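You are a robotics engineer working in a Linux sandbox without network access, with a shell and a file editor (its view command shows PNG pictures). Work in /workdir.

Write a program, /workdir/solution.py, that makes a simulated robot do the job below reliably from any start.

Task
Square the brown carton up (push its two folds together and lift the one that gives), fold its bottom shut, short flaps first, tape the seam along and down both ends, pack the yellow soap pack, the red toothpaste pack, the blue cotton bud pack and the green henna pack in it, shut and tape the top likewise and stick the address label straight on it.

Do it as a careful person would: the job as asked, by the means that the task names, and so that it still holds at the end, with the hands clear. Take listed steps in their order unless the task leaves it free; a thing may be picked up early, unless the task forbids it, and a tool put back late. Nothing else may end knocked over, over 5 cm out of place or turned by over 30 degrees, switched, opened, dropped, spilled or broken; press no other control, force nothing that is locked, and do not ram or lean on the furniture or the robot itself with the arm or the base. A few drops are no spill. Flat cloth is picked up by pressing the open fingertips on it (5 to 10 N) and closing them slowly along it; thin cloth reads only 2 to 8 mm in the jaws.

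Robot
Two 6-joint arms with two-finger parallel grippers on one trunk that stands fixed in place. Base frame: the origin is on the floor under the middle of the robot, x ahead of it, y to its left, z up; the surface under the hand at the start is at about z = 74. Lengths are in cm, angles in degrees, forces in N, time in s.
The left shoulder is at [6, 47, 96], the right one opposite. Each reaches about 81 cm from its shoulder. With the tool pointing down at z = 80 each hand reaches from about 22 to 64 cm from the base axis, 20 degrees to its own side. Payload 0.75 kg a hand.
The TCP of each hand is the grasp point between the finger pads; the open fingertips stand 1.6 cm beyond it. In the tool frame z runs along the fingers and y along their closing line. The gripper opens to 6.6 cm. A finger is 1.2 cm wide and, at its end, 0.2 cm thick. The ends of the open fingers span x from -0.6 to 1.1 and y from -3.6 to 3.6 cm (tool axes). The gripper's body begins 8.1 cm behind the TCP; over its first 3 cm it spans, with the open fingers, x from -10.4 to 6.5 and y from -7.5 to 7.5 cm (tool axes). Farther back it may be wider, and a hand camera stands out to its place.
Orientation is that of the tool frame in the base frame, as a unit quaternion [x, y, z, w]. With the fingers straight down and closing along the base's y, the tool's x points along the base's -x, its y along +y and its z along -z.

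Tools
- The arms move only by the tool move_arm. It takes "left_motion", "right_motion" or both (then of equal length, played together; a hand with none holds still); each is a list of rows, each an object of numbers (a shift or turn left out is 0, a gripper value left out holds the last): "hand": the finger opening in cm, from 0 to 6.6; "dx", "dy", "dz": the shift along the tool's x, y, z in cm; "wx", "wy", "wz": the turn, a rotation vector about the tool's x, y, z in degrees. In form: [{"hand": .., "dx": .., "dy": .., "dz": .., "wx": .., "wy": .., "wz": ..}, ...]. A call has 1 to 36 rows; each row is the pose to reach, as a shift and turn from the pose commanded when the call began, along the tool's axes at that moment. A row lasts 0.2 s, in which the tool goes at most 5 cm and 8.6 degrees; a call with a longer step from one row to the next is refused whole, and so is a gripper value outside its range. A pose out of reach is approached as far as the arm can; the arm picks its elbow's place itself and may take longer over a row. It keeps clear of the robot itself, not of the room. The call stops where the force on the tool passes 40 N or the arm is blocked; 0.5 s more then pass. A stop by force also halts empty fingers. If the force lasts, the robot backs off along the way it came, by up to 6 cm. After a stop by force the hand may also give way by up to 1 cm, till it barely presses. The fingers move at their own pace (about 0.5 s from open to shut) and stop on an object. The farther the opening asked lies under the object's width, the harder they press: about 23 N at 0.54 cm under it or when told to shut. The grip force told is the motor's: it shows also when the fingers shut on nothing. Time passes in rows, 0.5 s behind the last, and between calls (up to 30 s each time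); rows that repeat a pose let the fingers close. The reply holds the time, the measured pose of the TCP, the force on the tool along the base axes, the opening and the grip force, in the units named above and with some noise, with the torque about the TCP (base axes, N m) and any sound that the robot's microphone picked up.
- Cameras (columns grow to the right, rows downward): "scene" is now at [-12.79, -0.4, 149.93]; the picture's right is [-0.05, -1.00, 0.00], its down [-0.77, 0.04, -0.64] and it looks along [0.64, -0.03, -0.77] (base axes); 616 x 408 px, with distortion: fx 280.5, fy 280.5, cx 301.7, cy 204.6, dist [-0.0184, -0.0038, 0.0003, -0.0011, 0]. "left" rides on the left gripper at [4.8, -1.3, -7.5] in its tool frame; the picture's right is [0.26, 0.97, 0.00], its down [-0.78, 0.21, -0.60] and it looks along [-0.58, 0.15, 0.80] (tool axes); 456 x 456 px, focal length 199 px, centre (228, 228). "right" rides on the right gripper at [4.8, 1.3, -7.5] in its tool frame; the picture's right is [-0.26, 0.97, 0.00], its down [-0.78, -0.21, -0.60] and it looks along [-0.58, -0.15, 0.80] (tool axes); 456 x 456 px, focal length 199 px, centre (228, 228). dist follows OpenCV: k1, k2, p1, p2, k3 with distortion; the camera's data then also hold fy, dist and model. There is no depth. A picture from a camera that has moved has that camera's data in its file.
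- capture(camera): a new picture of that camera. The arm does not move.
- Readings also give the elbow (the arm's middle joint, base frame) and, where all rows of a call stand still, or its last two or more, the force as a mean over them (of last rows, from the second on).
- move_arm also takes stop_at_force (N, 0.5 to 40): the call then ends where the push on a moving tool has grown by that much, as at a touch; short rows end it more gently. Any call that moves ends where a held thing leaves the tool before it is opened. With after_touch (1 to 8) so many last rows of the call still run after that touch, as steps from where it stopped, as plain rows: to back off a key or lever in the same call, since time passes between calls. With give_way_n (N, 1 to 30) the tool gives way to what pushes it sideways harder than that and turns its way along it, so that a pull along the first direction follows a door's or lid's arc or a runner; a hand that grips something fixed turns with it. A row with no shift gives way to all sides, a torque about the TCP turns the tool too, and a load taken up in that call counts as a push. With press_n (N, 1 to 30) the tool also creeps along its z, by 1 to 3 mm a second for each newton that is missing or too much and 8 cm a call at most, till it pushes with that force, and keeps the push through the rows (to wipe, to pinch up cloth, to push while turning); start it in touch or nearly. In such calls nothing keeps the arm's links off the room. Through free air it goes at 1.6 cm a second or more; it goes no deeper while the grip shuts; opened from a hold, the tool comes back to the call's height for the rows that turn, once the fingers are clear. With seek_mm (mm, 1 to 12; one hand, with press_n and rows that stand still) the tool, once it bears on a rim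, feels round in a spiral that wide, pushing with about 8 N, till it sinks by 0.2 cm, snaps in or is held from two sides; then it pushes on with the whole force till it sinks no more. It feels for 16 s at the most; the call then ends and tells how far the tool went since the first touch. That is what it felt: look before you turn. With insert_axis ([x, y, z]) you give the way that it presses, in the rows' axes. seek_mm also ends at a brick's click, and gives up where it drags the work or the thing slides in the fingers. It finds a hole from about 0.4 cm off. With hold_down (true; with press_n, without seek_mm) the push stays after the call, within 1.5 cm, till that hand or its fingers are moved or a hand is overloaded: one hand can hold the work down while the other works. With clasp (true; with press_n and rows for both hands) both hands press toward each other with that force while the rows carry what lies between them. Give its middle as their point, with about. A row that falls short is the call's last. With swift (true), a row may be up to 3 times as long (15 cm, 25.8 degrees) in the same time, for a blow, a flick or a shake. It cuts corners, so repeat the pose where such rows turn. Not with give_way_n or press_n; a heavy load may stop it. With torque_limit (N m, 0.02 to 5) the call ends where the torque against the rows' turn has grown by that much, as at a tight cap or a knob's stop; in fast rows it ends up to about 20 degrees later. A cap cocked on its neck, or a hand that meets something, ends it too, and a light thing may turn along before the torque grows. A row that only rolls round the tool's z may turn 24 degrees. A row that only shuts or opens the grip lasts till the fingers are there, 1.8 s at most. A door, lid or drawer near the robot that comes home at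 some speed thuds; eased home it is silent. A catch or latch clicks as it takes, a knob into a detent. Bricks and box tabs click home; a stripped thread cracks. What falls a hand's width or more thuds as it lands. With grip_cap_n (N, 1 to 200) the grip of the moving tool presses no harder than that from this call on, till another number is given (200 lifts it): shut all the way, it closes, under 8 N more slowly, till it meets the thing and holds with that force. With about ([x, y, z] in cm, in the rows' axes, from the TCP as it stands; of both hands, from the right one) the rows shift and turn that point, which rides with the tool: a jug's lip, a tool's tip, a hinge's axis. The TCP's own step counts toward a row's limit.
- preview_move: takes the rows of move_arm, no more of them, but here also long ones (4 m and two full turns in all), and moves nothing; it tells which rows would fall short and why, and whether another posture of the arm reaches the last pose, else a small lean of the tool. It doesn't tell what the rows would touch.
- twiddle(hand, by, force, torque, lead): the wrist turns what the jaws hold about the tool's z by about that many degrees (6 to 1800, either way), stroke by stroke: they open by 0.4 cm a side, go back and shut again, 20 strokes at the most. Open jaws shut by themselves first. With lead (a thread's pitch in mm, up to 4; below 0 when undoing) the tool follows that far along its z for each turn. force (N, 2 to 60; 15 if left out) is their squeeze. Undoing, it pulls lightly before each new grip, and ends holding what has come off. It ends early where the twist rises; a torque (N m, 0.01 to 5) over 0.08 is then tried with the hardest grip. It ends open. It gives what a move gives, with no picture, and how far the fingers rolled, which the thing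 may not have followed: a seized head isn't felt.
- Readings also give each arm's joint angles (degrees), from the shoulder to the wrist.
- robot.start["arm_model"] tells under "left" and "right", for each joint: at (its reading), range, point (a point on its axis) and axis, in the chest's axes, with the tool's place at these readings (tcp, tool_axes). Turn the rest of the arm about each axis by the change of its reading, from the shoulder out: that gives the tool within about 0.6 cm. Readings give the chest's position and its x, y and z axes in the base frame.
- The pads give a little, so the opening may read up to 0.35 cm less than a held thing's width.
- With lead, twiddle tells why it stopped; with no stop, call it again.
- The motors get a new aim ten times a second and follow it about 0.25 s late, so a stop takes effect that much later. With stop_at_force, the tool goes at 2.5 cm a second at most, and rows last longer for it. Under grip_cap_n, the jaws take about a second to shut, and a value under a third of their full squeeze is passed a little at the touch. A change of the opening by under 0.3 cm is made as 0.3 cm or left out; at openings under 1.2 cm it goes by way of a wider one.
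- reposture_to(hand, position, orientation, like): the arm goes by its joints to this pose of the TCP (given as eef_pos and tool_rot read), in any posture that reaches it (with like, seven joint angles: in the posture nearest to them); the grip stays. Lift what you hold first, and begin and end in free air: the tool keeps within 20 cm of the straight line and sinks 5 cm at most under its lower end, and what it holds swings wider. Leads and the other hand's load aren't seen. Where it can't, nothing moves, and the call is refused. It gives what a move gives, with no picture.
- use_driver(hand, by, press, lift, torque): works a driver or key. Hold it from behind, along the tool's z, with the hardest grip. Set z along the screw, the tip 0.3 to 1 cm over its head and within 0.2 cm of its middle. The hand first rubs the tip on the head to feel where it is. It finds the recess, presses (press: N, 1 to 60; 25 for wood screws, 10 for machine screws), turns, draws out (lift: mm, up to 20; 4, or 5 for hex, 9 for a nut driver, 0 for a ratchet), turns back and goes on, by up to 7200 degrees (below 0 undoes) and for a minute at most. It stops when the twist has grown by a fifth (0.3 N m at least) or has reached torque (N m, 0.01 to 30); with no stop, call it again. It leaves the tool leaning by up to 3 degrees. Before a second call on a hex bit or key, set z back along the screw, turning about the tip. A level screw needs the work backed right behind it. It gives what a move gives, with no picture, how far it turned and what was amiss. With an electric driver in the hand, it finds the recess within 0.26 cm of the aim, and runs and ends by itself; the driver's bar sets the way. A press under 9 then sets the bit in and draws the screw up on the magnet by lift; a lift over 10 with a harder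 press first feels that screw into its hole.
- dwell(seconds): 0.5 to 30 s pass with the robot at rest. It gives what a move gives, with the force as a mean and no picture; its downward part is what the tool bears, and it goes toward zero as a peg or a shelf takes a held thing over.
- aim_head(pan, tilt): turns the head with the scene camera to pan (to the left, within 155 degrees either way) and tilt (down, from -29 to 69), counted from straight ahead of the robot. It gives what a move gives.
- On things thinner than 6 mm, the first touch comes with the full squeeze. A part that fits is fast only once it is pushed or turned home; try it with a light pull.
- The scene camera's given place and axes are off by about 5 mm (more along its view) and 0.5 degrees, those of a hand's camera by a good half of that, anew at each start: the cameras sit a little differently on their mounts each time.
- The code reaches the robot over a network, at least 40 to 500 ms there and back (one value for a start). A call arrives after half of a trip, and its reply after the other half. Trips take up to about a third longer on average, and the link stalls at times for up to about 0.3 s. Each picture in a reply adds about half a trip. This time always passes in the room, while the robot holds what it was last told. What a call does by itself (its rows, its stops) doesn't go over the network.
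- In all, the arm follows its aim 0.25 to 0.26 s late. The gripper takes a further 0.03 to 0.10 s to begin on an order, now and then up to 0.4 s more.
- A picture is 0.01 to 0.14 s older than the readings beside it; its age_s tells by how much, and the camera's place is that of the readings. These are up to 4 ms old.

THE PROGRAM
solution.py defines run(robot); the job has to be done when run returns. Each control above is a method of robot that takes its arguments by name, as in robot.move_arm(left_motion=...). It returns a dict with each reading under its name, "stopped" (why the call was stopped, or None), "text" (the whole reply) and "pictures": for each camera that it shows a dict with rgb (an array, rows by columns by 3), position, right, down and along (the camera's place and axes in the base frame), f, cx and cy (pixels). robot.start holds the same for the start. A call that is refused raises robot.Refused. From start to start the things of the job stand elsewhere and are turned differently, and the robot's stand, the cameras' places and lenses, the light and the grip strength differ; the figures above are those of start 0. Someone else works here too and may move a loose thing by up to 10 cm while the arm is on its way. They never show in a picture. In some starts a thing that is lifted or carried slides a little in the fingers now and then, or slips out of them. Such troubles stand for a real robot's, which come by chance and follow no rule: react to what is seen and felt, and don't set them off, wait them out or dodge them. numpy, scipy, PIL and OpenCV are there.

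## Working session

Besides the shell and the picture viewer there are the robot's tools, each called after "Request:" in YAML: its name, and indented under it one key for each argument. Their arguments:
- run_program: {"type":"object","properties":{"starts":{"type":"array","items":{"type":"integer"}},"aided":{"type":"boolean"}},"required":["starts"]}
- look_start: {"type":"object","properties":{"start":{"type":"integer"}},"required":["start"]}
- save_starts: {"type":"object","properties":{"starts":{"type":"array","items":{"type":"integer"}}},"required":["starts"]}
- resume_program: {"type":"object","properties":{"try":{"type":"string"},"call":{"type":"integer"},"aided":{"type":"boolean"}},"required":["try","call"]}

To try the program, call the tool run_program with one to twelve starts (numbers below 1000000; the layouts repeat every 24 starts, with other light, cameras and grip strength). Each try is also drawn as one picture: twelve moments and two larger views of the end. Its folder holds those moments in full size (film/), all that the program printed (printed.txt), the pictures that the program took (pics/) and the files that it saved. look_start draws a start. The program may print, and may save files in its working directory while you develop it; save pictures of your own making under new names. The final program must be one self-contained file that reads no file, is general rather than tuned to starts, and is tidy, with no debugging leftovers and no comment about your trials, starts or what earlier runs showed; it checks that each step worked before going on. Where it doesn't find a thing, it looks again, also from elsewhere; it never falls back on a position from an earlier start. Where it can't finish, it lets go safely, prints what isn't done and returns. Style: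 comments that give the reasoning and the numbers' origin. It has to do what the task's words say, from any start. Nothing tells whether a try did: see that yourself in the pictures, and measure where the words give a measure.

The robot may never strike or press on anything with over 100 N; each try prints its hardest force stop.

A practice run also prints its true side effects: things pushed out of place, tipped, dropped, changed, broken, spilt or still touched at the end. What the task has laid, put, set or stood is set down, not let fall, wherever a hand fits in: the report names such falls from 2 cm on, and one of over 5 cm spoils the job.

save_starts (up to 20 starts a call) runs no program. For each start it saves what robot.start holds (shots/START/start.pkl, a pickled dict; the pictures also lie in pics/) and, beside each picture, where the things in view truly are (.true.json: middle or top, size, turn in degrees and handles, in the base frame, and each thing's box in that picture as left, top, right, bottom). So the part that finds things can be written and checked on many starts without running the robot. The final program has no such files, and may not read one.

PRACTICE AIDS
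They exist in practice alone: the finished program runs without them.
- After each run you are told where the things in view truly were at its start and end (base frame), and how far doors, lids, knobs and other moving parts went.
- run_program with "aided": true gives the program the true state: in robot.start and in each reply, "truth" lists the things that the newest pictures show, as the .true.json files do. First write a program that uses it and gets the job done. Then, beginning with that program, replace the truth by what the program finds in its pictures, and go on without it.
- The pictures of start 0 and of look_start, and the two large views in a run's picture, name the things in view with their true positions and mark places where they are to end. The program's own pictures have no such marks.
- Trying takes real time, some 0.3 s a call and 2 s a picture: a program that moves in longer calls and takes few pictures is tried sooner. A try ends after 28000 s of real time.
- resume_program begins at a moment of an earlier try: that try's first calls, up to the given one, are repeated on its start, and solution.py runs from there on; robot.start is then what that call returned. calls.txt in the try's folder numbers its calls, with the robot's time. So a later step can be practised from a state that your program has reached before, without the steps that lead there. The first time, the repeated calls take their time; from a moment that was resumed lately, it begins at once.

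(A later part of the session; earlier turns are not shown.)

```bash
cd /workdir && cat src/model.py && sed -n 1,330p src/job.py
```

```text
# ---------------------------------------------------------------- the carton

TABLE = 74.0
CARD = 0.35                          # the card's thickness; the creases lie on its inner face
LENGTH, WIDTH = 22.0, 15.0           # inside
RIM_LONG, RIM_SHORT = 4.8, 4.42      # from the walls' middle to the creases of the long and short flaps
FLAP = 7.5
LYING, INVERTED, UPRIGHT = "lying", "bottom up", "upright"


class Carton:
    """Where the carton is and how it is folded. u runs along its long walls, n to the left of that.
    corner: the angle between its walls. flaps: the upper near, far, left and right flap, in degrees
    inward from straight up. Lying, x and y are the middle of the wall on the table."""

    def __init__(self, stance, x, y, yaw, corner=90.0, flaps=(0, 0, 0, 0)):
        self.stance, self.x, self.y, self.yaw, self.corner, self.flaps = stance, x, y, yaw, corner, tuple(flaps)
        self.u, self.n = heading(yaw), heading(yaw + 90)
        if stance == LYING:
            self.rise = self.u * cos(corner) + UP * sin(corner)
            self.centre = vec(x, y, TABLE + CARD) + WIDTH / 2 * self.rise
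        else:
            self.centre = vec(x, y, TABLE + RIM_LONG + (FLAP if stance == INVERTED else 0.25))
        self.top = self.centre + (RIM_LONG + CARD) * UP

    def but(self, **changes):
        fields = dict(stance=self.stance, x=self.x, y=self.y, yaw=self.yaw, corner=self.corner, flaps=self.flaps)
        return Carton(**{**fields, **changes})

    def between(self, other, k):
        return self.but(**{f: getattr(self, f) + k * (getattr(other, f) - getattr(self, f)) for f in ("x", "y", "yaw")})

    def near(self, other, cm, degrees):
        return math.hypot(self.x - other.x, self.y - other.y) < cm and abs(self.yaw - other.yaw) < degrees

    def on_flap(self, which, angle, radius):
        """A point on the outer face of an upper flap at that angle, and the face's normal."""
        inward = (self.u, -self.u, -self.n, self.n)[which]
        half, rim = (LENGTH / 2, RIM_SHORT) if which in (NEAR, FAR) else (WIDTH / 2, RIM_LONG)
        normal = UP * sin(angle) - inward * cos(angle)
        along = UP * cos(angle) + inward * sin(angle)
        return self.centre - half * inward + rim * UP + radius * along + CARD * normal, normal

    def panels(self):
        """The middle plane of each wall and its upper and lower flap, as rows of (corner, edge, edge)."""
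        if self.stance == LYING:
            across, up = self.rise, -self.n
            outward = (self.rise @ self.u * UP - self.rise[2] * self.u, UP)
        else:
            across, up = heading(self.yaw + self.corner), UP
            outward = (heading(self.yaw + self.corner + 90), self.n)
        lower = 90 if self.stance == UPRIGHT else 0
        walls = ((-LENGTH / 2 * self.u, across, WIDTH, outward[0], RIM_SHORT),
                 (LENGTH / 2 * self.u, across, WIDTH, -outward[0], RIM_SHORT),
                 (WIDTH / 2 * across, self.u, LENGTH, outward[1], RIM_LONG),
                 (-WIDTH / 2 * across, self.u, LENGTH, -outward[1], RIM_LONG))
        rows = []
        for (middle, run, span, out, rim), upper in zip(walls, self.flaps):
            middle = self.centre + middle
            # The walls reach 0.1 cm past the creases, and the slots take 0.37 cm off each side of a flap.
            rows.append((middle - (span / 2 + 0.1) * run - rim * up + CARD / 2 * out, (span + 0.2) * run, 2 * rim * up))
            for way, angle in ((up, upper), (-up, lower)):
                corner = middle - (span / 2 - 0.37) * run + rim * way + CARD / 2 * (out * cos(angle) + way * sin(angle))
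                rows.append((corner, (span - 0.74) * run, FLAP * (way * cos(angle) - out * sin(angle))))
        return np.array(rows)

    def corners(self):
        panels = self.panels()
        return panels[:, None, 0] + np.array([(0, 0), (1, 0), (1, 1), (0, 1)]) @ panels[:, 1:]


NEAR, FAR, LEFT, RIGHT = range(4)


# ---------------------------------------------------------------- the other things

BOARD = TABLE + 0.8                  # the packs and the tape gun lie on boards
# Length, width, height and colour.
PACKS = {"soap": (8.5, 5.2, 3.2, "yellow"), "toothpaste": (13.5, 3.8, 3.2, "red"),
         "cotton buds": (8.0, 5.0, 3.6, "blue"), "henna": (10.0, 5.0, 3.4, "green")}
LABEL, FEEDER = (11.4, 7.6), 82.3    # the label's size, and its height on the feeder


def block(centre, *size):
    return np.add(centre, np.array([(a, b, c) for a in (-0.5, 0.5) for b in (-0.5, 0.5) for c in (-0.5, 0.5)]) * size)


def drum(x, y, radius, *heights):
    return np.array([(x + radius * cos(a), y + radius * sin(a), z) for z in heights for a in range(0, 360, 10)])


# The tape gun's frame, as it lies: x from the handle to the nose, y toward the roll, z up.
GUN_HALF = 2.9
ROLL, HUB = drum(3.52, 0.98, 5.27, -2.4, 2.4), drum(3.52, 0.98, 3.7, 2.4)
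HANDLE = np.vstack([block((-8.6, -1.56, 0), *size) for size in ((13.4, 1.5, 1.9), (12.7, 2.2, 1.9), (12.7, 1.5, 2.6))])
ROLLER = vec(13.85, -4.75, 0)


# ---------------------------------------------------------------- the job

TIP = vec(0.25, 0, 1.6)              # the middle of the fingers' ends, in the tool frame
NO_FORCE = vec(0, 0, 0)
STIFFNESS = vec(50, 260, 230, 60, 150, 10)      # of the joints in N m/rad, from their lag under known loads
PARK = {side: (vec(40, 46 * SIDE[side], 104), aim(0, 65)) for side in SIDE}    # clear of the scene camera's view
GUN_GRIP = vec(-4.3, -1.56, -0.3)
END = LENGTH / 2 + CARD + 1.5        # from the carton's middle to the roller's on an end wall
# For the left hand: the fingers' azimuth, dip and roll, and the camera's distance. They turn all joints widely.
VIEWPOINTS = ((-90, 40, 135, 28), (-70, 25, 180, 28), (-110, 55, 0, 28), (-45, 70, 45, 28), (-45, 70, -90, 22))
OWN_FLAP = {"left": LEFT, "right": RIGHT}


def crease_torque(angle, rest):
    """N cm that bend a long flap from its rest to that angle: friction, then a spring that yields after 27 degrees."""
    return 6 + 1.2 * min(angle - rest, 0.28 * angle + 19.4)


def together(steps):
    """A list of {side: pose} as {side: list of poses}."""
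    return {side: [step[side] for step in steps] for side in steps[0]}


def within_reach(side, points, R, axis, most=45, spare=3.0):
    """R turned about the axis by the least angle that brings all fingertip points well within reach."""
    def to_spare(deg):
        Q = turn(axis, deg) @ R
        return min(arm_postures(side, p - Q @ TIP, Q)[1] for p in points)
    angles = sorted(range(-most, most + 1), key=abs)
    return turn(axis, next((a for a in angles if to_spare(a) >= spare), None) or
                (0 if to_spare(0) >= spare else max(angles, key=to_spare))) @ R


def gun_axes(along, pitch):
    """The gun's axes when it is drawn toward that azimuth, its handle raised by pitch ahead of the roller."""
    d = heading(along)
    x, y = -cos(pitch) * d - sin(pitch) * UP, -sin(pitch) * d + cos(pitch) * UP
    return np.column_stack([x, y, np.cross(x, y)])


class Job:
    def __init__(self, robot):
        self.robot = robot
        self.arms = Arms(robot)
        self.eyes = Eyes(self.arms)
        self.box = self.gun_home = self.pack_home = None

    # ------------------------------------------------------------ moving

    def touch(self, side, point, R, force=NO_FORCE, grip=None, at=TIP):
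        """The command that puts a point of the hand there and lets it push with that force. The force
        readings are mostly friction, but the joints are springs, so a force is a known lead of the command."""
        q = posture(side, point - R @ at, R, near=self.arms.joints(side), margin=-10)
        J = jacobian(side, q)
        torque = (J[:3].T @ force + J[3:].T @ np.cross(R @ at, force)) / 100
        return (*arm_chain(side, q + np.degrees(torque / STIFFNESS))[:2], grip)

    def where(self, side, at=TIP):
        p, R = self.arms.pose(side)
        return p + R @ at

    def go(self, **how):
        why = self.arms.go(**how)
        if why:
            raise Trouble(why)

    def travel(self, **how):
        why = self.arms.travel(**how)
        if why:
            raise Trouble(why)

    def shifted(self, side, by, grip=None):
        return self.arms.cmd[side][0] + by, self.arms.cmd[side][1], grip

    def off(self, side, *moves, grip=None):
        """Waypoints that ease a pressing hand back to where it is, and move it on from there."""
        p, R = self.arms.pose(side)
        return [(p + by, R, grip) for by in (0, *moves)]

    def settle(self, side, within=0.15):
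        """Brings a free hand the last millimetres to where it is meant to be."""
        for _ in range(2):
            if np.linalg.norm(self.arms.pose(side)[0] - self.arms.cmd[side][0]) > within:
                self.arms.trim(side)
                self.go(step=1, **{side: self.arms.cmd[side]})

    def jaws(self, side, opening, rows=3):
        self.go(step=1, hold=rows - 1, **{side: (*self.arms.cmd[side], opening)})

    def park(self, *sides):
        self.travel(**{side: PARK[side] for side in sides or SIDE})

    def look(self, expected=None, *loose):
        """Finds the carton, as expected or as it was before. loose: the flaps that may have moved."""
        expected = expected or self.box
        self.box = self.eyes.carton(expected, loose, *[self.box][:self.box.stance != expected.stance])
        return self.box

    def find(self, side, what, finder):
        """Looks for a thing with the scene camera, and again with the arm on that side elsewhere."""
        for shift in ((0, 0, 0), (-4, 0, 16), (-14, 8 * SIDE[side], 4)):
            if any(shift):
                self.travel(**{side: (PARK[side][0] + shift, PARK[side][1])})
            found = finder()
            if found:
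                return found
        raise Trouble(f"the {what} is not to be seen")

    def approach(self, side, what, finder, hand):
        """Brings a hand over a thing, guided by its own camera, and gives the thing's place.
        hand(place, height) is the hand's pose that high over it."""
        for attempt in range(4):
            place = self.find(side, what, finder)
            self.travel(**{side: hand(place, 11)})
            place = finder(place)
            if place:
                self.go(**{side: [hand(place, 11), hand(place, 4)]})
                place = finder(place)
            if place:
                self.go(step=1.5, **{side: hand(place, 3)})
                self.settle(side)
                return place
            self.go(**{side: self.shifted(side, 6 * UP)})
            self.park(side)
        raise Trouble(f"the {what} is not to be found from close by")

    def confirm(self):
        """Someone may have moved the carton while the hands were on their way."""
        if not self.eyes.still_there(self.box):
            raise Trouble("the carton has been moved")

    def attempts(self, what, done, step, tries=3):
        """Repeats a step until the picture after it shows it done."""
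        for attempt in range(tries):
            if done():
                return
            try:
                step(attempt)
            except Trouble as trouble:
                print(f"{what}: {trouble}")
                self.withdraw()
                self.look(self.box, *(() if self.box.stance == LYING else range(4)))
        if not done():
            raise Trouble(f"{what} did not work")

    def withdraw(self):
        """Lets go of the carton, puts back what a hand holds, and parks the hands."""
        gun, pack = self.gun_home and self.arms.opening("right") > 1.5, self.pack_home and self.arms.opening("left") > 2.5
        self.arms.loaded = bool(gun or pack)
        if gun:
            # The left hand keeps its hold on the carton until the tape has parted.
            at = self.where("right", self.roller) - self.box.top
            out = math.copysign(2.5, at @ self.box.u) * self.box.u * (at[2] < 1)
            self.arms.go(step=1, right=self.off("right", out, out + max(9 - at[2], 0) * UP))
        # Both hands ease off together, or the other would shoot the carton away.
        self.arms.go(step=0.7, **{side: self.arms.pose(side) for side in SIDE})
        if pack:
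            self.put_pack_back()
        for side in ["left"] if gun else SIDE:
            p, R = self.arms.pose(side)
            if p[2] < 101:
                self.arms.go(step=1, hold=2, **{side: (p, R, 3 if 0.3 < self.arms.opening(side) < 3 else None)})
                back = p - 4 * R[:, 2] + 2 * UP
                self.arms.go(**{side: [(back, R), (vec(back[0], back[1] + 4 * SIDE[side], max(back[2], 101)), R)]})
            self.arms.travel(**{side: PARK[side]})
        if gun:
            self.put_gun_back()
        self.pack_home = None

    # ------------------------------------------------------------ the steps

    def calibrate(self):
        """Each hand's camera looks at the flat carton from five sides."""
        for attempt in range(3):
            box = self.eyes.flat_carton()
            middle = box.corners().mean((0, 1))
            shots = [self.eyes.shot("scene")]
            for side, s in SIDE.items():
                origin, axes = self.eyes.mount[side]
                for toward, dip, roll, distance in VIEWPOINTS:
                    R = aim(s * toward, dip, s * roll)
                    # The fingers hide the picture's lower half.
                    p = middle - R @ (origin + distance * axes @ unit([0, -0.15, 1]))
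                    try:
                        self.travel(**{side: (p, R, 6.6)})
                    except OutOfReach:
                        continue
                    self.arms.wait(0.5)
                    shots.append(self.eyes.shot(side))
                self.park(side)
            if self.eyes.flat_carton().near(box, 0.5, 2) and self.eyes.calibrate(shots, box) > 0.65:
                return
        raise Trouble("the cameras don't agree on where the carton is")

    def survey(self):
        self.arms.call(self.robot.aim_head, pan=0, tilt=48)
        self.park()
        self.calibrate()
        edge = self.eyes.table_edge()
        packs = [self.find("left", name, partial(self.eyes.pack, name)) for name in PACKS]
        packs_side = min((centre + block(0, *size) @ turn(UP, yaw).T)[:, 1].min() for centre, yaw, size in packs)
        # The hands press on the carton 7.5 cm from its middle, and that point must lie over the table.
        # Nearer than 39 cm, the hand cameras would meet the robot's own platform.
        x = max(39.0, edge + 7.5)
        far = x - 39
        # The left hand needs 7.5 cm between its fold and the packs; the gun's board leaves no more on the right.
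        self.flat_place = Carton(LYING, max(34.0, edge + 7), min(packs_side - 18.5, 6), -90, corner=2)
        self.stand_place = Carton(INVERTED, x, -5, -90)
        # The gun reaches both end walls only with the carton to the right, its far end turned right too.
        self.tape_place = dict(x=x, y=-11 - 0.2 * far, yaw=-32 - 0.8 * far)
        # The left hand reaches down into the carton only if it stands near the middle.
        self.pack_place = dict(x=x, y=-2.5 + 0.75 * far, yaw=-20)
        # The right wrist bends far enough to lay the label only if the seam points straight ahead.
        self.label_place = dict(x=42.5, y=-8, yaw=0)
        self.box = self.eyes.flat_carton()

    def square_up(self):
        def step(attempt):
            if self.box.corner > 12:
                return self.overbend()
            if not self.box.near(self.flat_place, 1, 4):
                self.slide_flat()
            if self.box.corner <= 12 and self.box.near(self.flat_place, 1.5, 6):
                self.lift_fold(attempt)
        self.attempts("squaring the carton up", lambda: self.box.corner > 83, step, tries=6)

    def slide_flat(self):
        """Draws the flat carton to where the hands have room beside both its folds."""
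        def hands(box, height, force, lead=NO_FORCE):
            middle = vec(box.x, box.y, TABLE) + WIDTH / 2 * box.u
            poses = {}
            for side, s in SIDE.items():
                point = middle - s * 12 * box.u + (1.1 - 0.05 * s + height) * UP
                R = aim(box.yaw + 90 - 90 * s, dips[side])
                poses[side] = self.touch(side, point, R, lead - force * UP, 5)
            return poses
        dips = {}
        for side, s in SIDE.items():
            point = vec(self.box.x, self.box.y, TABLE + 6) + (WIDTH / 2 - s * 12) * self.box.u
            R = within_reach(side, [point], aim(self.box.yaw + 90 - 90 * s, 80), self.box.n, most=30)
            dips[side] = math.degrees(math.atan2(-R[2, 2], s * R[:, 2] @ self.box.u))
        start, goal = self.box, self.flat_place
        self.travel(**hands(start, 5, 0))
        self.confirm()
        self.go(step=0.7, **hands(start, 0, 4))
        # The drag on the table is about 1.5 N for each hand.
        lead = 1.5 * unit(level(goal.centre - start.centre))
        self.go(step=1, swing=3, **together([hands(start.between(goal, k), 0, 4, lead) for k in (0.5, 1)]))
        self.go(step=1.5, **{side: self.off(side, 9 * UP) for side in SIDE})
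        self.park()
        self.look(goal)

    def lift_fold(self, attempt):
        """Pushes the two folds together and lifts the right one. The carton opens only if the push goes through
        its creases, to about 2 mm. The left jaws are ajar so that, with one fingertip on the table, the other
        is at that height. The right crease is 0.9 cm up, and the right hand is set to it by its readings."""
        box = self.box
        u = box.u
        left = lambda point, force=NO_FORCE: self.touch("left", point, aim(box.yaw, 63, -90), force, 0.5)
        right = lambda point, force=NO_FORCE, dip=64: self.touch("right", point, aim(box.yaw + 180, dip, 90), force, 0)
        # The left fingers come down 0.8 cm clear of their fold, on its near part, where the arms are stiffer.
        stop = vec(box.x, box.y, TABLE + 0.2) - (LENGTH / 2 + 1.25) * u - 2.5 * box.n
        span, height = LENGTH + WIDTH + 0.7, TABLE + (0.72, 0.6, 0.8)[attempt % 3]
        facing = lambda gap: level(stop + (span + gap) * u) + height * UP
        self.travel(left=left(stop + 5 * UP), right=right(facing(1.7) + 5 * UP))
        self.confirm()
        self.go(step=0.7, left=left(stop + 0.5 * UP), right=right(facing(1.7) + 0.4 * UP))
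        self.settle("left")
        self.settle("right")
        self.go(step=0.3, left=left(stop, -6 * UP), right=right(facing(0.8)))
        stop = self.where("left")
        self.go(step=0.3, right=right(facing(0.1)))
        self.settle("right", 0.1)
        fold, harder = facing(0), 1 + 0.15 * attempt
        self.go(step=0.5, left=left(stop, 11 * harder * u - 6 * UP), right=right(fold, -11 * harder * u))
        stop, fold = self.where("left"), self.where("right")
        # The push that the creases need falls fast as the carton opens.
        for angle, push, dip in ((6, 11, 64), (10, 10, 65), (16, 7, 67), (25, 4, 70), (40, 3, 70), (60, 2, 70), (74, 2, 70)):
            point = (fold + WIDTH * ((cos(angle) - 1) * u + (sin(angle) - sin(2)) * UP)
                     - 1.5 * np.clip((angle - 25) / 35, 0, 1) * UP)
            self.go(step=1, swing=5, left=left(stop, harder * push * u - 4 * UP),
                    right=right(point, -harder * push * u + (3 if angle < 45 else 1) * UP, dip))
            # By now the folds should have come 1.8 cm nearer to each other.
            if angle == 40 and math.dist(self.where("left"), self.where("right")) > math.dist(stop, fold) - 0.7:
                self.go(step=1, right=[right(fold + 5 * UP, -4 * u), right(fold, -4 * u)])
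                raise Trouble("the carton came up flat")
        self.arms.wait(2)
        self.go(step=1, left=self.off("left"), right=self.shifted("right", 9 * u))
        self.go(step=2, left=self.off("left", -2 * u + 3 * UP, -4 * u + 14 * UP),
                right=[self.shifted("right", 2 * u + UP), self.shifted("right", 3 * u + 8 * UP)])
        self.park()
        self.look(box.but(corner=27))

    def overbend(self):
        """The creases spring back by about 44 degrees, so the carton is bent on to their stop at 135.
        The raised fold rides between the open right fingers, and the left ones keep the carton from sliding."""
        box = self.box
        u = box.u
        foot = vec(box.x, box.y, TABLE + CARD) - LENGTH / 2 * u
        room = np.clip(foot[1] - 1.5, 0, 11)

        def fold(angle, shift):
            return (foot + (LENGTH + shift) * u + WIDTH * (cos(angle) * u + sin(angle) * UP)
                    + CARD * (UP + math.tan(math.radians(min(angle, 100) / 2)) * u))

        def stop(shift, dip, gap=0.0, height=0.7, force=0):
            return self.touch("left", foot + (shift - 0.6 - gap) * u + height * UP, aim(box.yaw, dip, -90), force * u, 0)

        def groove(angle, shift, dip, push, press):
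            """With the jaws 4 cm open, the fold touches the upper finger and the wall the lower one's end.
            push turns the wall; press runs along it, and gives the carton its grip on the table."""
            wall, slope = cos(angle) * u + sin(angle) * UP, max(angle, dip)
            point = (fold(angle, shift) - 4 * cos(dip) / sin(slope) * (cos(slope) * u + sin(slope) * UP)
                     + 2 * cos(dip) * UP - (2 * sin(dip) + 0.5) * u)
            force = push * (cos(angle) * UP - sin(angle) * u) + (angle < 70) * UP - press * (wall if angle < 125 else UP)
            return self.touch("right", point, aim(box.yaw + 180, dip, 90), force, 4)

        R = aim(box.yaw + 180, 55, 90)
        dip = np.interp(box.corner, (45, 90), (61, 45))
        beside = lambda depth: self.touch("right", fold(box.corner, 0) + depth * R[:, 2], R, grip=6)
        self.travel(then=dict(left=[stop(0, dip), stop(room, 52), stop(room, 45)]), left=stop(0, dip, 2, 12), right=beside(-8))
        self.confirm()
        self.go(step=1.5, left=[stop(0, dip, 1.2, 0.8), stop(0, dip)], right=[beside(-2), beside(2.5)])
        # The creases take about 5 N. The left hand stays until the wall leans on it, for the table's friction
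        # holds the carton only from about 95 degrees on.
        for angle, share, left_dip, push, press in ((box.corner + 6, 0, dip, 2, 0), (45, 0.2, 61, 3, 0), (60, 0.5, 60, 4, 1),
                                                    (75, 0.8, 54, 4.5, 3), (90, 1, 45, 5, 8), (102, 1, 44, 5, 13)):
            if angle >= box.corner + 6:
```

```bash
cd /workdir && sed -n 330,620p src/job.py
```

```text
            if angle >= box.corner + 6:
                self.go(step=1, swing=5, left=stop(share * room, left_dip, force=push), right=groove(angle, share * room, 55, push, press))
        self.arms.wait(2)
        before = self.where("right")
        self.go(step=1, left=self.off("left", -2 * u + 0.5 * UP, -6 * u + 3 * UP, -12 * u + 16 * UP))
        if np.linalg.norm(self.where("right") - before) > 1.2:
            raise Trouble("the carton slid away")
        for angle, dip, push, press in ((110, 55, 4, 11), (122, 60, 3, 6), (139, 70, 2, 2), (115, 60, 1, 0), (90, 55, 0, 0)):
            self.go(step=1, swing=5, hold=25 * (angle > 135), right=groove(angle, room, dip, push, press))
        self.go(step=1.5, right=self.shifted("right", 8 * u + 6 * UP))
        self.park()
        self.look(box.but(x=box.x + room * u[0], y=box.y + room * u[1], corner=91))

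    def stand_up(self):
        """Clasps the end walls and turns the carton bottom up: the two left fingers turn it, and it pivots
        on the closed right ones."""
        def step(attempt):
            start, goal = self.box, self.stand_place.but(corner=self.box.corner)

            def hands(k, force, gap=0.0, lift=0.0):
                yaw = start.yaw + k * (goal.yaw - start.yaw)
                u = heading(yaw)
                v, n = (turn(u, -90 * k) @ w for w in (heading(yaw + 90), UP))
                c = start.centre + k * (goal.centre - start.centre)
                c[2] = TABLE + (WIDTH / 2 + CARD) * cos(90 * k) + (RIM_LONG + FLAP) * sin(90 * k) + lift
                turning = np.column_stack([v, n, u]) @ turn([0, 1, 0], 20 * k)
                return dict(left=self.touch("left", c - (11.8 + gap) * u + 2 * n, turning, force * u, 6.6),
                            right=self.touch("right", c + (11.8 + gap) * u + 2 * n, aim(yaw + 180, 30), -force * u, 0))
            # The clasp creeps about 2 cm under the carton's weight, hence the 4 cm of lift.
            way = together([hands(k, 8, lift=4) for k in np.linspace(0, 1, 10)])
            self.travel(then=way, **hands(0, 0, 3, 9))
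            self.confirm()
            self.go(**hands(0, 0, 2.2))
            self.go(step=1, **hands(0, 8))
            self.go(step=1.5, swing=5, **way)
            self.go(step=0.7, **hands(1, 8))
            self.go(step=1, **hands(1, 0, 3))
            self.go(**hands(1, 0, 8, 10))
            self.park()
            self.look(goal)
        self.attempts("standing the carton up", lambda: self.box.stance == INVERTED, step)

    def straddle(self, box, side, out, height, grip, lean=0):
        """A hand pointing down over an end wall, one finger inside it and one outside. It stands left of
        the middle, so that its camera fits between the long flaps, and leans toward its own shoulder."""
        R = turn(box.u, -SIDE[side] * lean) @ frame_zy(-UP, -box.u)
        point = box.centre - SIDE[side] * (11.2 + out) * box.u + (RIM_SHORT + height) * UP + 2.4 * box.n
        return self.touch(side, point, R, grip=grip)

    # Out from the wall and up from its rim: the inner finger sweeps the flap in and then down.
    SWEEP = ((5.5, 5), (2, 4.6), (0, 3), (-0.3, 0.5), (0, -2.2))

    def fold_bottom_short_flaps(self):
        """Pinches each short flap flat against its wall, and slides the carton to the taping place in that
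        grip. The flaps then spring back to under level; any higher, the long ones would jam on their edges."""
        def step(attempt):
            start, goal = self.box, self.box.but(**self.tape_place)
            hands = lambda k, *how: {side: self.straddle(start.between(goal, k), side, *how) for side in SIDE}
            way = together([hands(k, 0, -2.2, 0.6) for k in np.linspace(0, 1, 8)])
            self.travel(then=way, **hands(0, 7, 9, 6.6))
            self.confirm()
            self.go(step=1, **together([hands(0, out, height, 6.6) for out, height in self.SWEEP]))
            self.go(hold=2, **hands(0, 0, -2.2, 0.6))
            self.go(step=1, swing=4, hold=10, **way)
            self.go(step=1.5, **together([hands(1, 0, -2.2, grip) for grip in (2, 4, 6)] + [hands(1, 0, 2.5, 6, 10)]))
            self.go(**hands(1, 1, 12, 6, 32))
            self.park()
            self.look(goal.but(flaps=(106, 106, 0, 0)), NEAR, FAR)
        self.attempts("folding the short flaps", lambda: min(self.box.flaps[:2]) > 80, step)

    def shift_to(self, place):
        """Slides the carton to that place, clasped by its long walls. The right hand is open, and its two
        fingers set the carton's direction."""
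        def step(attempt):
            start, goal = self.box, self.box.but(**place)
            overhang = FLAP * sin(max(0, -min(start.flaps[2:])))
            # Low, to pass under flaps that are spread; else steep, so that the hand camera clears the gun.
            height, dip = (1.3, 28) if overhang > 2 else (0 if start.stance == INVERTED else 2.3, 40)

            def hands(k, force, gap=0.0, lift=0.0):
                box = start.between(goal, k)
                middle, out = box.centre + (height + lift) * UP, (8.25 + gap) * box.n
                return dict(left=self.touch("left", middle + out, aim(box.yaw - 60, min(dip, 33)), -force * box.n, 0),
                            right=self.touch("right", middle - out, aim(box.yaw + 90, dip), force * box.n, 6.6))
            way = together([hands(k, 8) for k in np.linspace(0, 1, 7)])
            self.travel(then=way, **hands(0, 0, 3.5 + overhang, 11 + 4 * (start.stance == INVERTED)))
            self.confirm()
            self.go(**together([hands(0, 0, 3 + overhang), hands(0, 0, 2.5)]))
            self.go(step=1, **hands(0, 8))
            self.go(step=1.5, swing=4, **way)
            self.go(step=1, **hands(1, 0, 3))
            self.go(**together([hands(1, 0, 3 + overhang, 1), hands(1, 0, 3.5 + overhang, 12)]))
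            self.park()
            self.look(goal)
        self.attempts("moving the carton", lambda: self.box.near(self.box.but(**place), 2.5, 6), step)

    def on_long_flap(self, side, angle, push=1.0, gap=0.0):
        """Closed fingers near the edge of the long flap on the hand's own side, with that share of the
        push that the crease needs."""
        box = self.box
        rest = box.flaps[OWN_FLAP[side]]
        angle = max(angle, rest)
        point, normal = box.on_flap(OWN_FLAP[side], angle, 5.8)
        if box.stance == UPRIGHT and side == "right":
            # In line with where the left hand holds the carton, or it would swing round that point.
            point = point - 4 * box.u
        R = aim(box.yaw - 90 * SIDE[side] + (25 if side == "left" else 5), np.interp(angle, (-50, 0, 90), (20, 30, 42)))
        # A fingertip is 1.7 cm wide, so its corner touches first.
        return self.touch(side, point + (gap + 0.85 * abs(R[:, 0] @ normal)) * normal, R,
                          -push * crease_torque(angle, rest) / 5.8 * normal, 0)

    def fold_long_flaps(self, *sides):
        """Comes at the flaps from the side, under them if they are spread, and keeps them pressed flat.
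        The carton slides more easily than a flap folds, so one alone needs the other hand pressing it down."""
        near = {side: self.on_long_flap(side, -90, 0, 1.2) for side in sides}
        back = lambda out, up: {side: (p + out * SIDE[side] * self.box.n + up * UP, R, 0) for side, (p, R, _) in near.items()}
        first = min(self.box.flaps[OWN_FLAP[side]] for side in sides)
        way = together([{side: self.on_long_flap(side, angle, push) for side in sides}
                        for angle, push in ((first, 1), (-35, 1), (-18, 1), (0, 1), (15, 1), (30, 1), (50, 0.9), (70, 0.7), (90, 0.9))
                        if angle >= first])
        self.travel(then=way, **back(5, 10))
        self.go(**together([back(4, 0), near]))
        self.go(step=1, **way)

    def fold_top_short_flaps(self):
        """The packs leave room to overbend the far flap only. The left hand keeps the near one down
        on the packs, which also keeps the carton still, until a long flap lies over it."""
        box = self.box
        R = aim(box.yaw, 45)

        def on_near_flap(angle, radius, force, gap=0.0):
            point, normal = box.on_flap(NEAR, angle, radius)
            return self.touch("left", point + 2.7 * box.n + (gap + 0.85 * abs(R[:, 0] @ normal)) * normal, R, -force * normal, 0)
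        far_hand = lambda *how: self.straddle(box, "right", *how, lean=12)
        self.travel(left=on_near_flap(0, 9, 0, 5), right=far_hand(6, 9, 6.6))
        self.go(left=on_near_flap(0, 5.5, 0, 2), right=far_hand(*self.SWEEP[0], 6.6))
        self.go(step=1, left=[on_near_flap(*how) for how in ((30, 5.5, 4), (60, 5.5, 4), (90, 5.2, 5), (106, 5, 22))],
                right=[far_hand(out, height, 6.6) for out, height in self.SWEEP[1:]])
        self.go(hold=30, right=far_hand(0, -2.2, 0.6))
        self.go(step=1.5, right=[far_hand(0, -2.2, grip) for grip in (2, 4, 6)] + [far_hand(0, 4, 6), far_hand(0, 10, 6)])

    def shut(self):
        """Folds the long flaps over the short ones. They spring half open again, less so after 15 s flat."""
        def step(attempt):
            box = self.box
            if box.stance == UPRIGHT and min(box.flaps[:2]) < 85:
                self.fold_top_short_flaps()
                self.fold_long_flaps("right")
                self.go(step=1, right=self.on_long_flap("right", 90, 2.1))
                self.go(step=1.5, left=self.off("left", 2.5 * UP - 1.5 * box.u, 5 * UP - 6 * box.u, 14 * UP - 6 * box.u + 3 * box.n))
                self.fold_long_flaps("left")
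            else:
                self.fold_long_flaps(*SIDE)
            self.arms.wait(12)
            self.box = box.but(flaps=(90, 90, 0, 0))
            self.go(step=1.5, **together([{side: self.on_long_flap(side, *how) for side in SIDE} for how in ((75, 0.3), (50, 0, 1.5))]))
            self.go(**{side: self.shifted(side, 5 * UP + 7 * s * box.n) for side, s in SIDE.items()})
            self.park()
            self.look(box.but(flaps=(95, 95, 54, 54)), LEFT, RIGHT)
        self.attempts("folding the long flaps", lambda: min(self.box.flaps[2:]) > 42, step)

    def hold_flaps(self, press):
        """The left hand presses the flaps shut at the near end, one finger on each."""
        box = self.box
        hand = lambda lift, force, grip: self.touch("left", box.top - 6.5 * box.u + (0.6 + lift) * UP, aim(box.yaw, 45), -force * UP, grip)
        self.travel(left=hand(9, 0, 6))
        self.go(step=1, left=[hand(4, 0, 6), hand(2, 7, 5.5), hand(0, press, 5)])

    # ------------------------------------------------------------ taping

    def take_gun(self):
        """Takes the handle like a pencil, close to the roll. The gun then tips in the jaws until the
        handle's end rests against the hand, which makes the hold firm."""
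        def hand(place, height):
            centre, yaw = place
            return centre + turn(UP, yaw) @ GUN_GRIP + height * UP, aim(yaw, 48, 180), 6

        for attempt in range(3):
            place = self.approach("right", "tape gun", self.eyes.gun, hand)
            self.gun_home = self.gun_home or place
            self.go(step=1, right=hand(place, 0))
            self.jaws("right", 0, 4)
            if 1.7 < self.arms.opening("right") < 2.5:
                self.arms.loaded = True
                self.gun_in_hand = aim(0, 38, 180).T
                self.roller = self.gun_in_hand @ (ROLLER - GUN_GRIP)
                self.go(step=1.5, right=self.shifted("right", 15 * UP))
                return self.sight_gun()
            self.jaws("right", 6)
            self.go(right=hand(place, 12))
            self.park("right")
        raise Trouble("the tape gun can't be gripped")

    def sight_gun(self):
        seen = self.eyes.held_gun(self.roller, self.gun_in_hand)
        if not seen:
            raise Trouble("the tape gun is not in the hand")
        self.roller, self.gun_in_hand = seen

    def twist(self, force):
        """The gun twists about the hand's axis, so that the roller gives way by 0.37 cm for each newton."""
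        way = unit(np.cross(UP, self.roller))
        return -0.37 * (force @ way) * way

    def with_gun(self, point, axes, force=NO_FORCE):
        R = axes @ self.gun_in_hand.T
        return self.touch("right", point, R, force, at=self.roller + self.twist(R.T @ force))

    def put_gun_back(self):
        centre, yaw = self.gun_home
        if self.where("right", self.roller)[1] > centre[1] + 8:
            # Round by the carton's right, for the gun swings low on the direct way.
            box = self.box
            self.travel(right=self.with_gun(box.top + 12 * UP - 12 * box.n - 4 * box.u, gun_axes(box.yaw + 180, 65)))
        axes = turn(UP, yaw)
        place = centre + axes @ ROLLER
        self.travel(right=self.with_gun(place + 13 * UP, axes))
        self.sight_gun()
        self.go(step=1.5, right=self.with_gun(place + 3 * UP, axes))
        self.arms.go(step=0.7, right=self.with_gun(place - 0.3 * UP, axes))
        self.arms.loaded = False
        self.gun_home = None
        self.jaws("right", 5)
        self.go(right=self.shifted("right", 9 * UP - 4 * self.arms.cmd["right"][1][:, 2]))
        self.park("right")

    def roller_at(self, along, height, pitch, force=NO_FORCE):
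        """along: from the middle of the carton's top toward the robot."""
        box = self.box
        return self.with_gun(box.top - along * box.u + height * UP + self.aside * box.n, gun_axes(box.yaw + 180, pitch), force)

    def follow_gun(self, force):
        """The gun may pivot in the jaws, which takes the roller off the seam."""
        roller, _ = self.eyes.held_gun(self.roller, self.gun_in_hand) or (self.roller, None)
        across = self.gun_in_hand[:, 2]
        self.roller = self.roller + ((roller - self.roller - self.twist(self.arms.cmd["right"][1].T @ force)) @ across) * across

    def tape_far_wall(self):
        """The gun leans over the roller, so that the plate behind it clears the rim. The tape takes only
        in line with the seam, and is then heard unrolling."""
        u, roller = self.box.u, self.roller_at
        self.go(step=1.5, right=[roller(-15.5, 2, 94), roller(-15.5, 0, 100)])
        self.sight_gun()
        self.arms.trim("right")
        push = 5
        for self.aside in (0, 1.4, -1.4, 0):
            self.go(step=1.5, right=roller(-14.8, -5.8, 111))
            self.arms.heard = ""
            # The roller must not sink while it is pressed on, for the tape parts where its way turns round.
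            self.go(step=0.7, hold=6, right=roller(-END, -4, 111, -push * u))
            self.go(step=0.5, right=roller(-END, 0.5, 109, -push * u))
            # Where the wall really is: the arm and the gun share the give like two springs in a row.
            lead = END - (self.arms.cmd["right"][0] + self.arms.cmd["right"][1] @ self.roller - self.box.top) @ u
            gone = END - (self.where("right", self.roller) - self.box.top) @ u
            slid = np.clip(gone - 0.31 * push * (lead - gone) / (lead - 0.31 * push), -2, 2)
            self.box = self.box.but(x=self.box.x - slid * u[0], y=self.box.y - slid * u[1])
            if "rip" in self.arms.heard:
                return
            self.go(step=1, right=roller(-14.8, -0.5, 109))
        raise Trouble("the tape does not stick to the far wall")

    def tape_near_wall(self):
        """Pressed on within 1 cm of the rim, the roller would catch there, so it starts lower."""
        u, roller, first = self.box.u, self.roller_at, self.aside
        self.go(step=0.5, right=[roller(11.5, 1.5, 31, -3 * UP - u), roller(13.6, 2.2, 28)])
        self.sight_gun()
        for self.aside in (first, first + 1.4, first - 1.4):
            self.go(step=0.7, right=[roller(13.6, 0.3, 26), roller(13.4, -1.5, 25)])
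            self.arms.heard = ""
            self.go(step=0.5, right=[roller(END, -2.2, 25, 6 * u), roller(END, -5.8, 25, 6 * u)])
            if "rip" in self.arms.heard:
                return
            self.go(step=0.7, right=roller(13.8, -4, 25))
        raise Trouble("the tape does not stick to the near wall")

    def lay_strip(self, press):
        """One strip: up the far wall, along the seam and down the near wall. The left hand holds the flaps
        shut at the near end and, once the tape has passed the middle, from the side. Its fingers slip on
        card, so the carton stays put only by its friction on the table: 0.35 of the hand's press."""
        u, n, roller = self.box.u, self.box.n, self.roller_at
        side_hold = lambda aside, lift, force: self.touch("left", self.box.top + 3 * u + aside * n + (0.5 + lift) * UP,
                                                          aim(self.box.yaw - 46, 40), -force * UP, 0)
        self.aside, down = 0.0, -5 * UP - u
        way = [roller(-13, -5, 111), roller(0, 1, 80), roller(11, 1, 35), roller(13, -4, 25)]
        self.travel(then=dict(right=way), right=roller(-15.5, 6, 86))
        self.tape_far_wall()
        self.go(step=0.7, right=[roller(-END, 1.5, 106, -2 * u), roller(-12.4, 3, 102), roller(-10.3, 2.7, 96)])
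        self.go(step=0.7, right=[roller(-9.5, 1.4, 92, -5 * UP), roller(1.5, 1.4, 80, down)])
        self.go(step=2, left=self.off("left", 2.5 * UP, 3 * UP - 3 * u + 12 * n))
        self.travel(left=side_hold(9, 3, 0))
        self.go(step=1, left=[side_hold(5.2, 1.5, 0), side_hold(5.2, 0, press - 6)])
```

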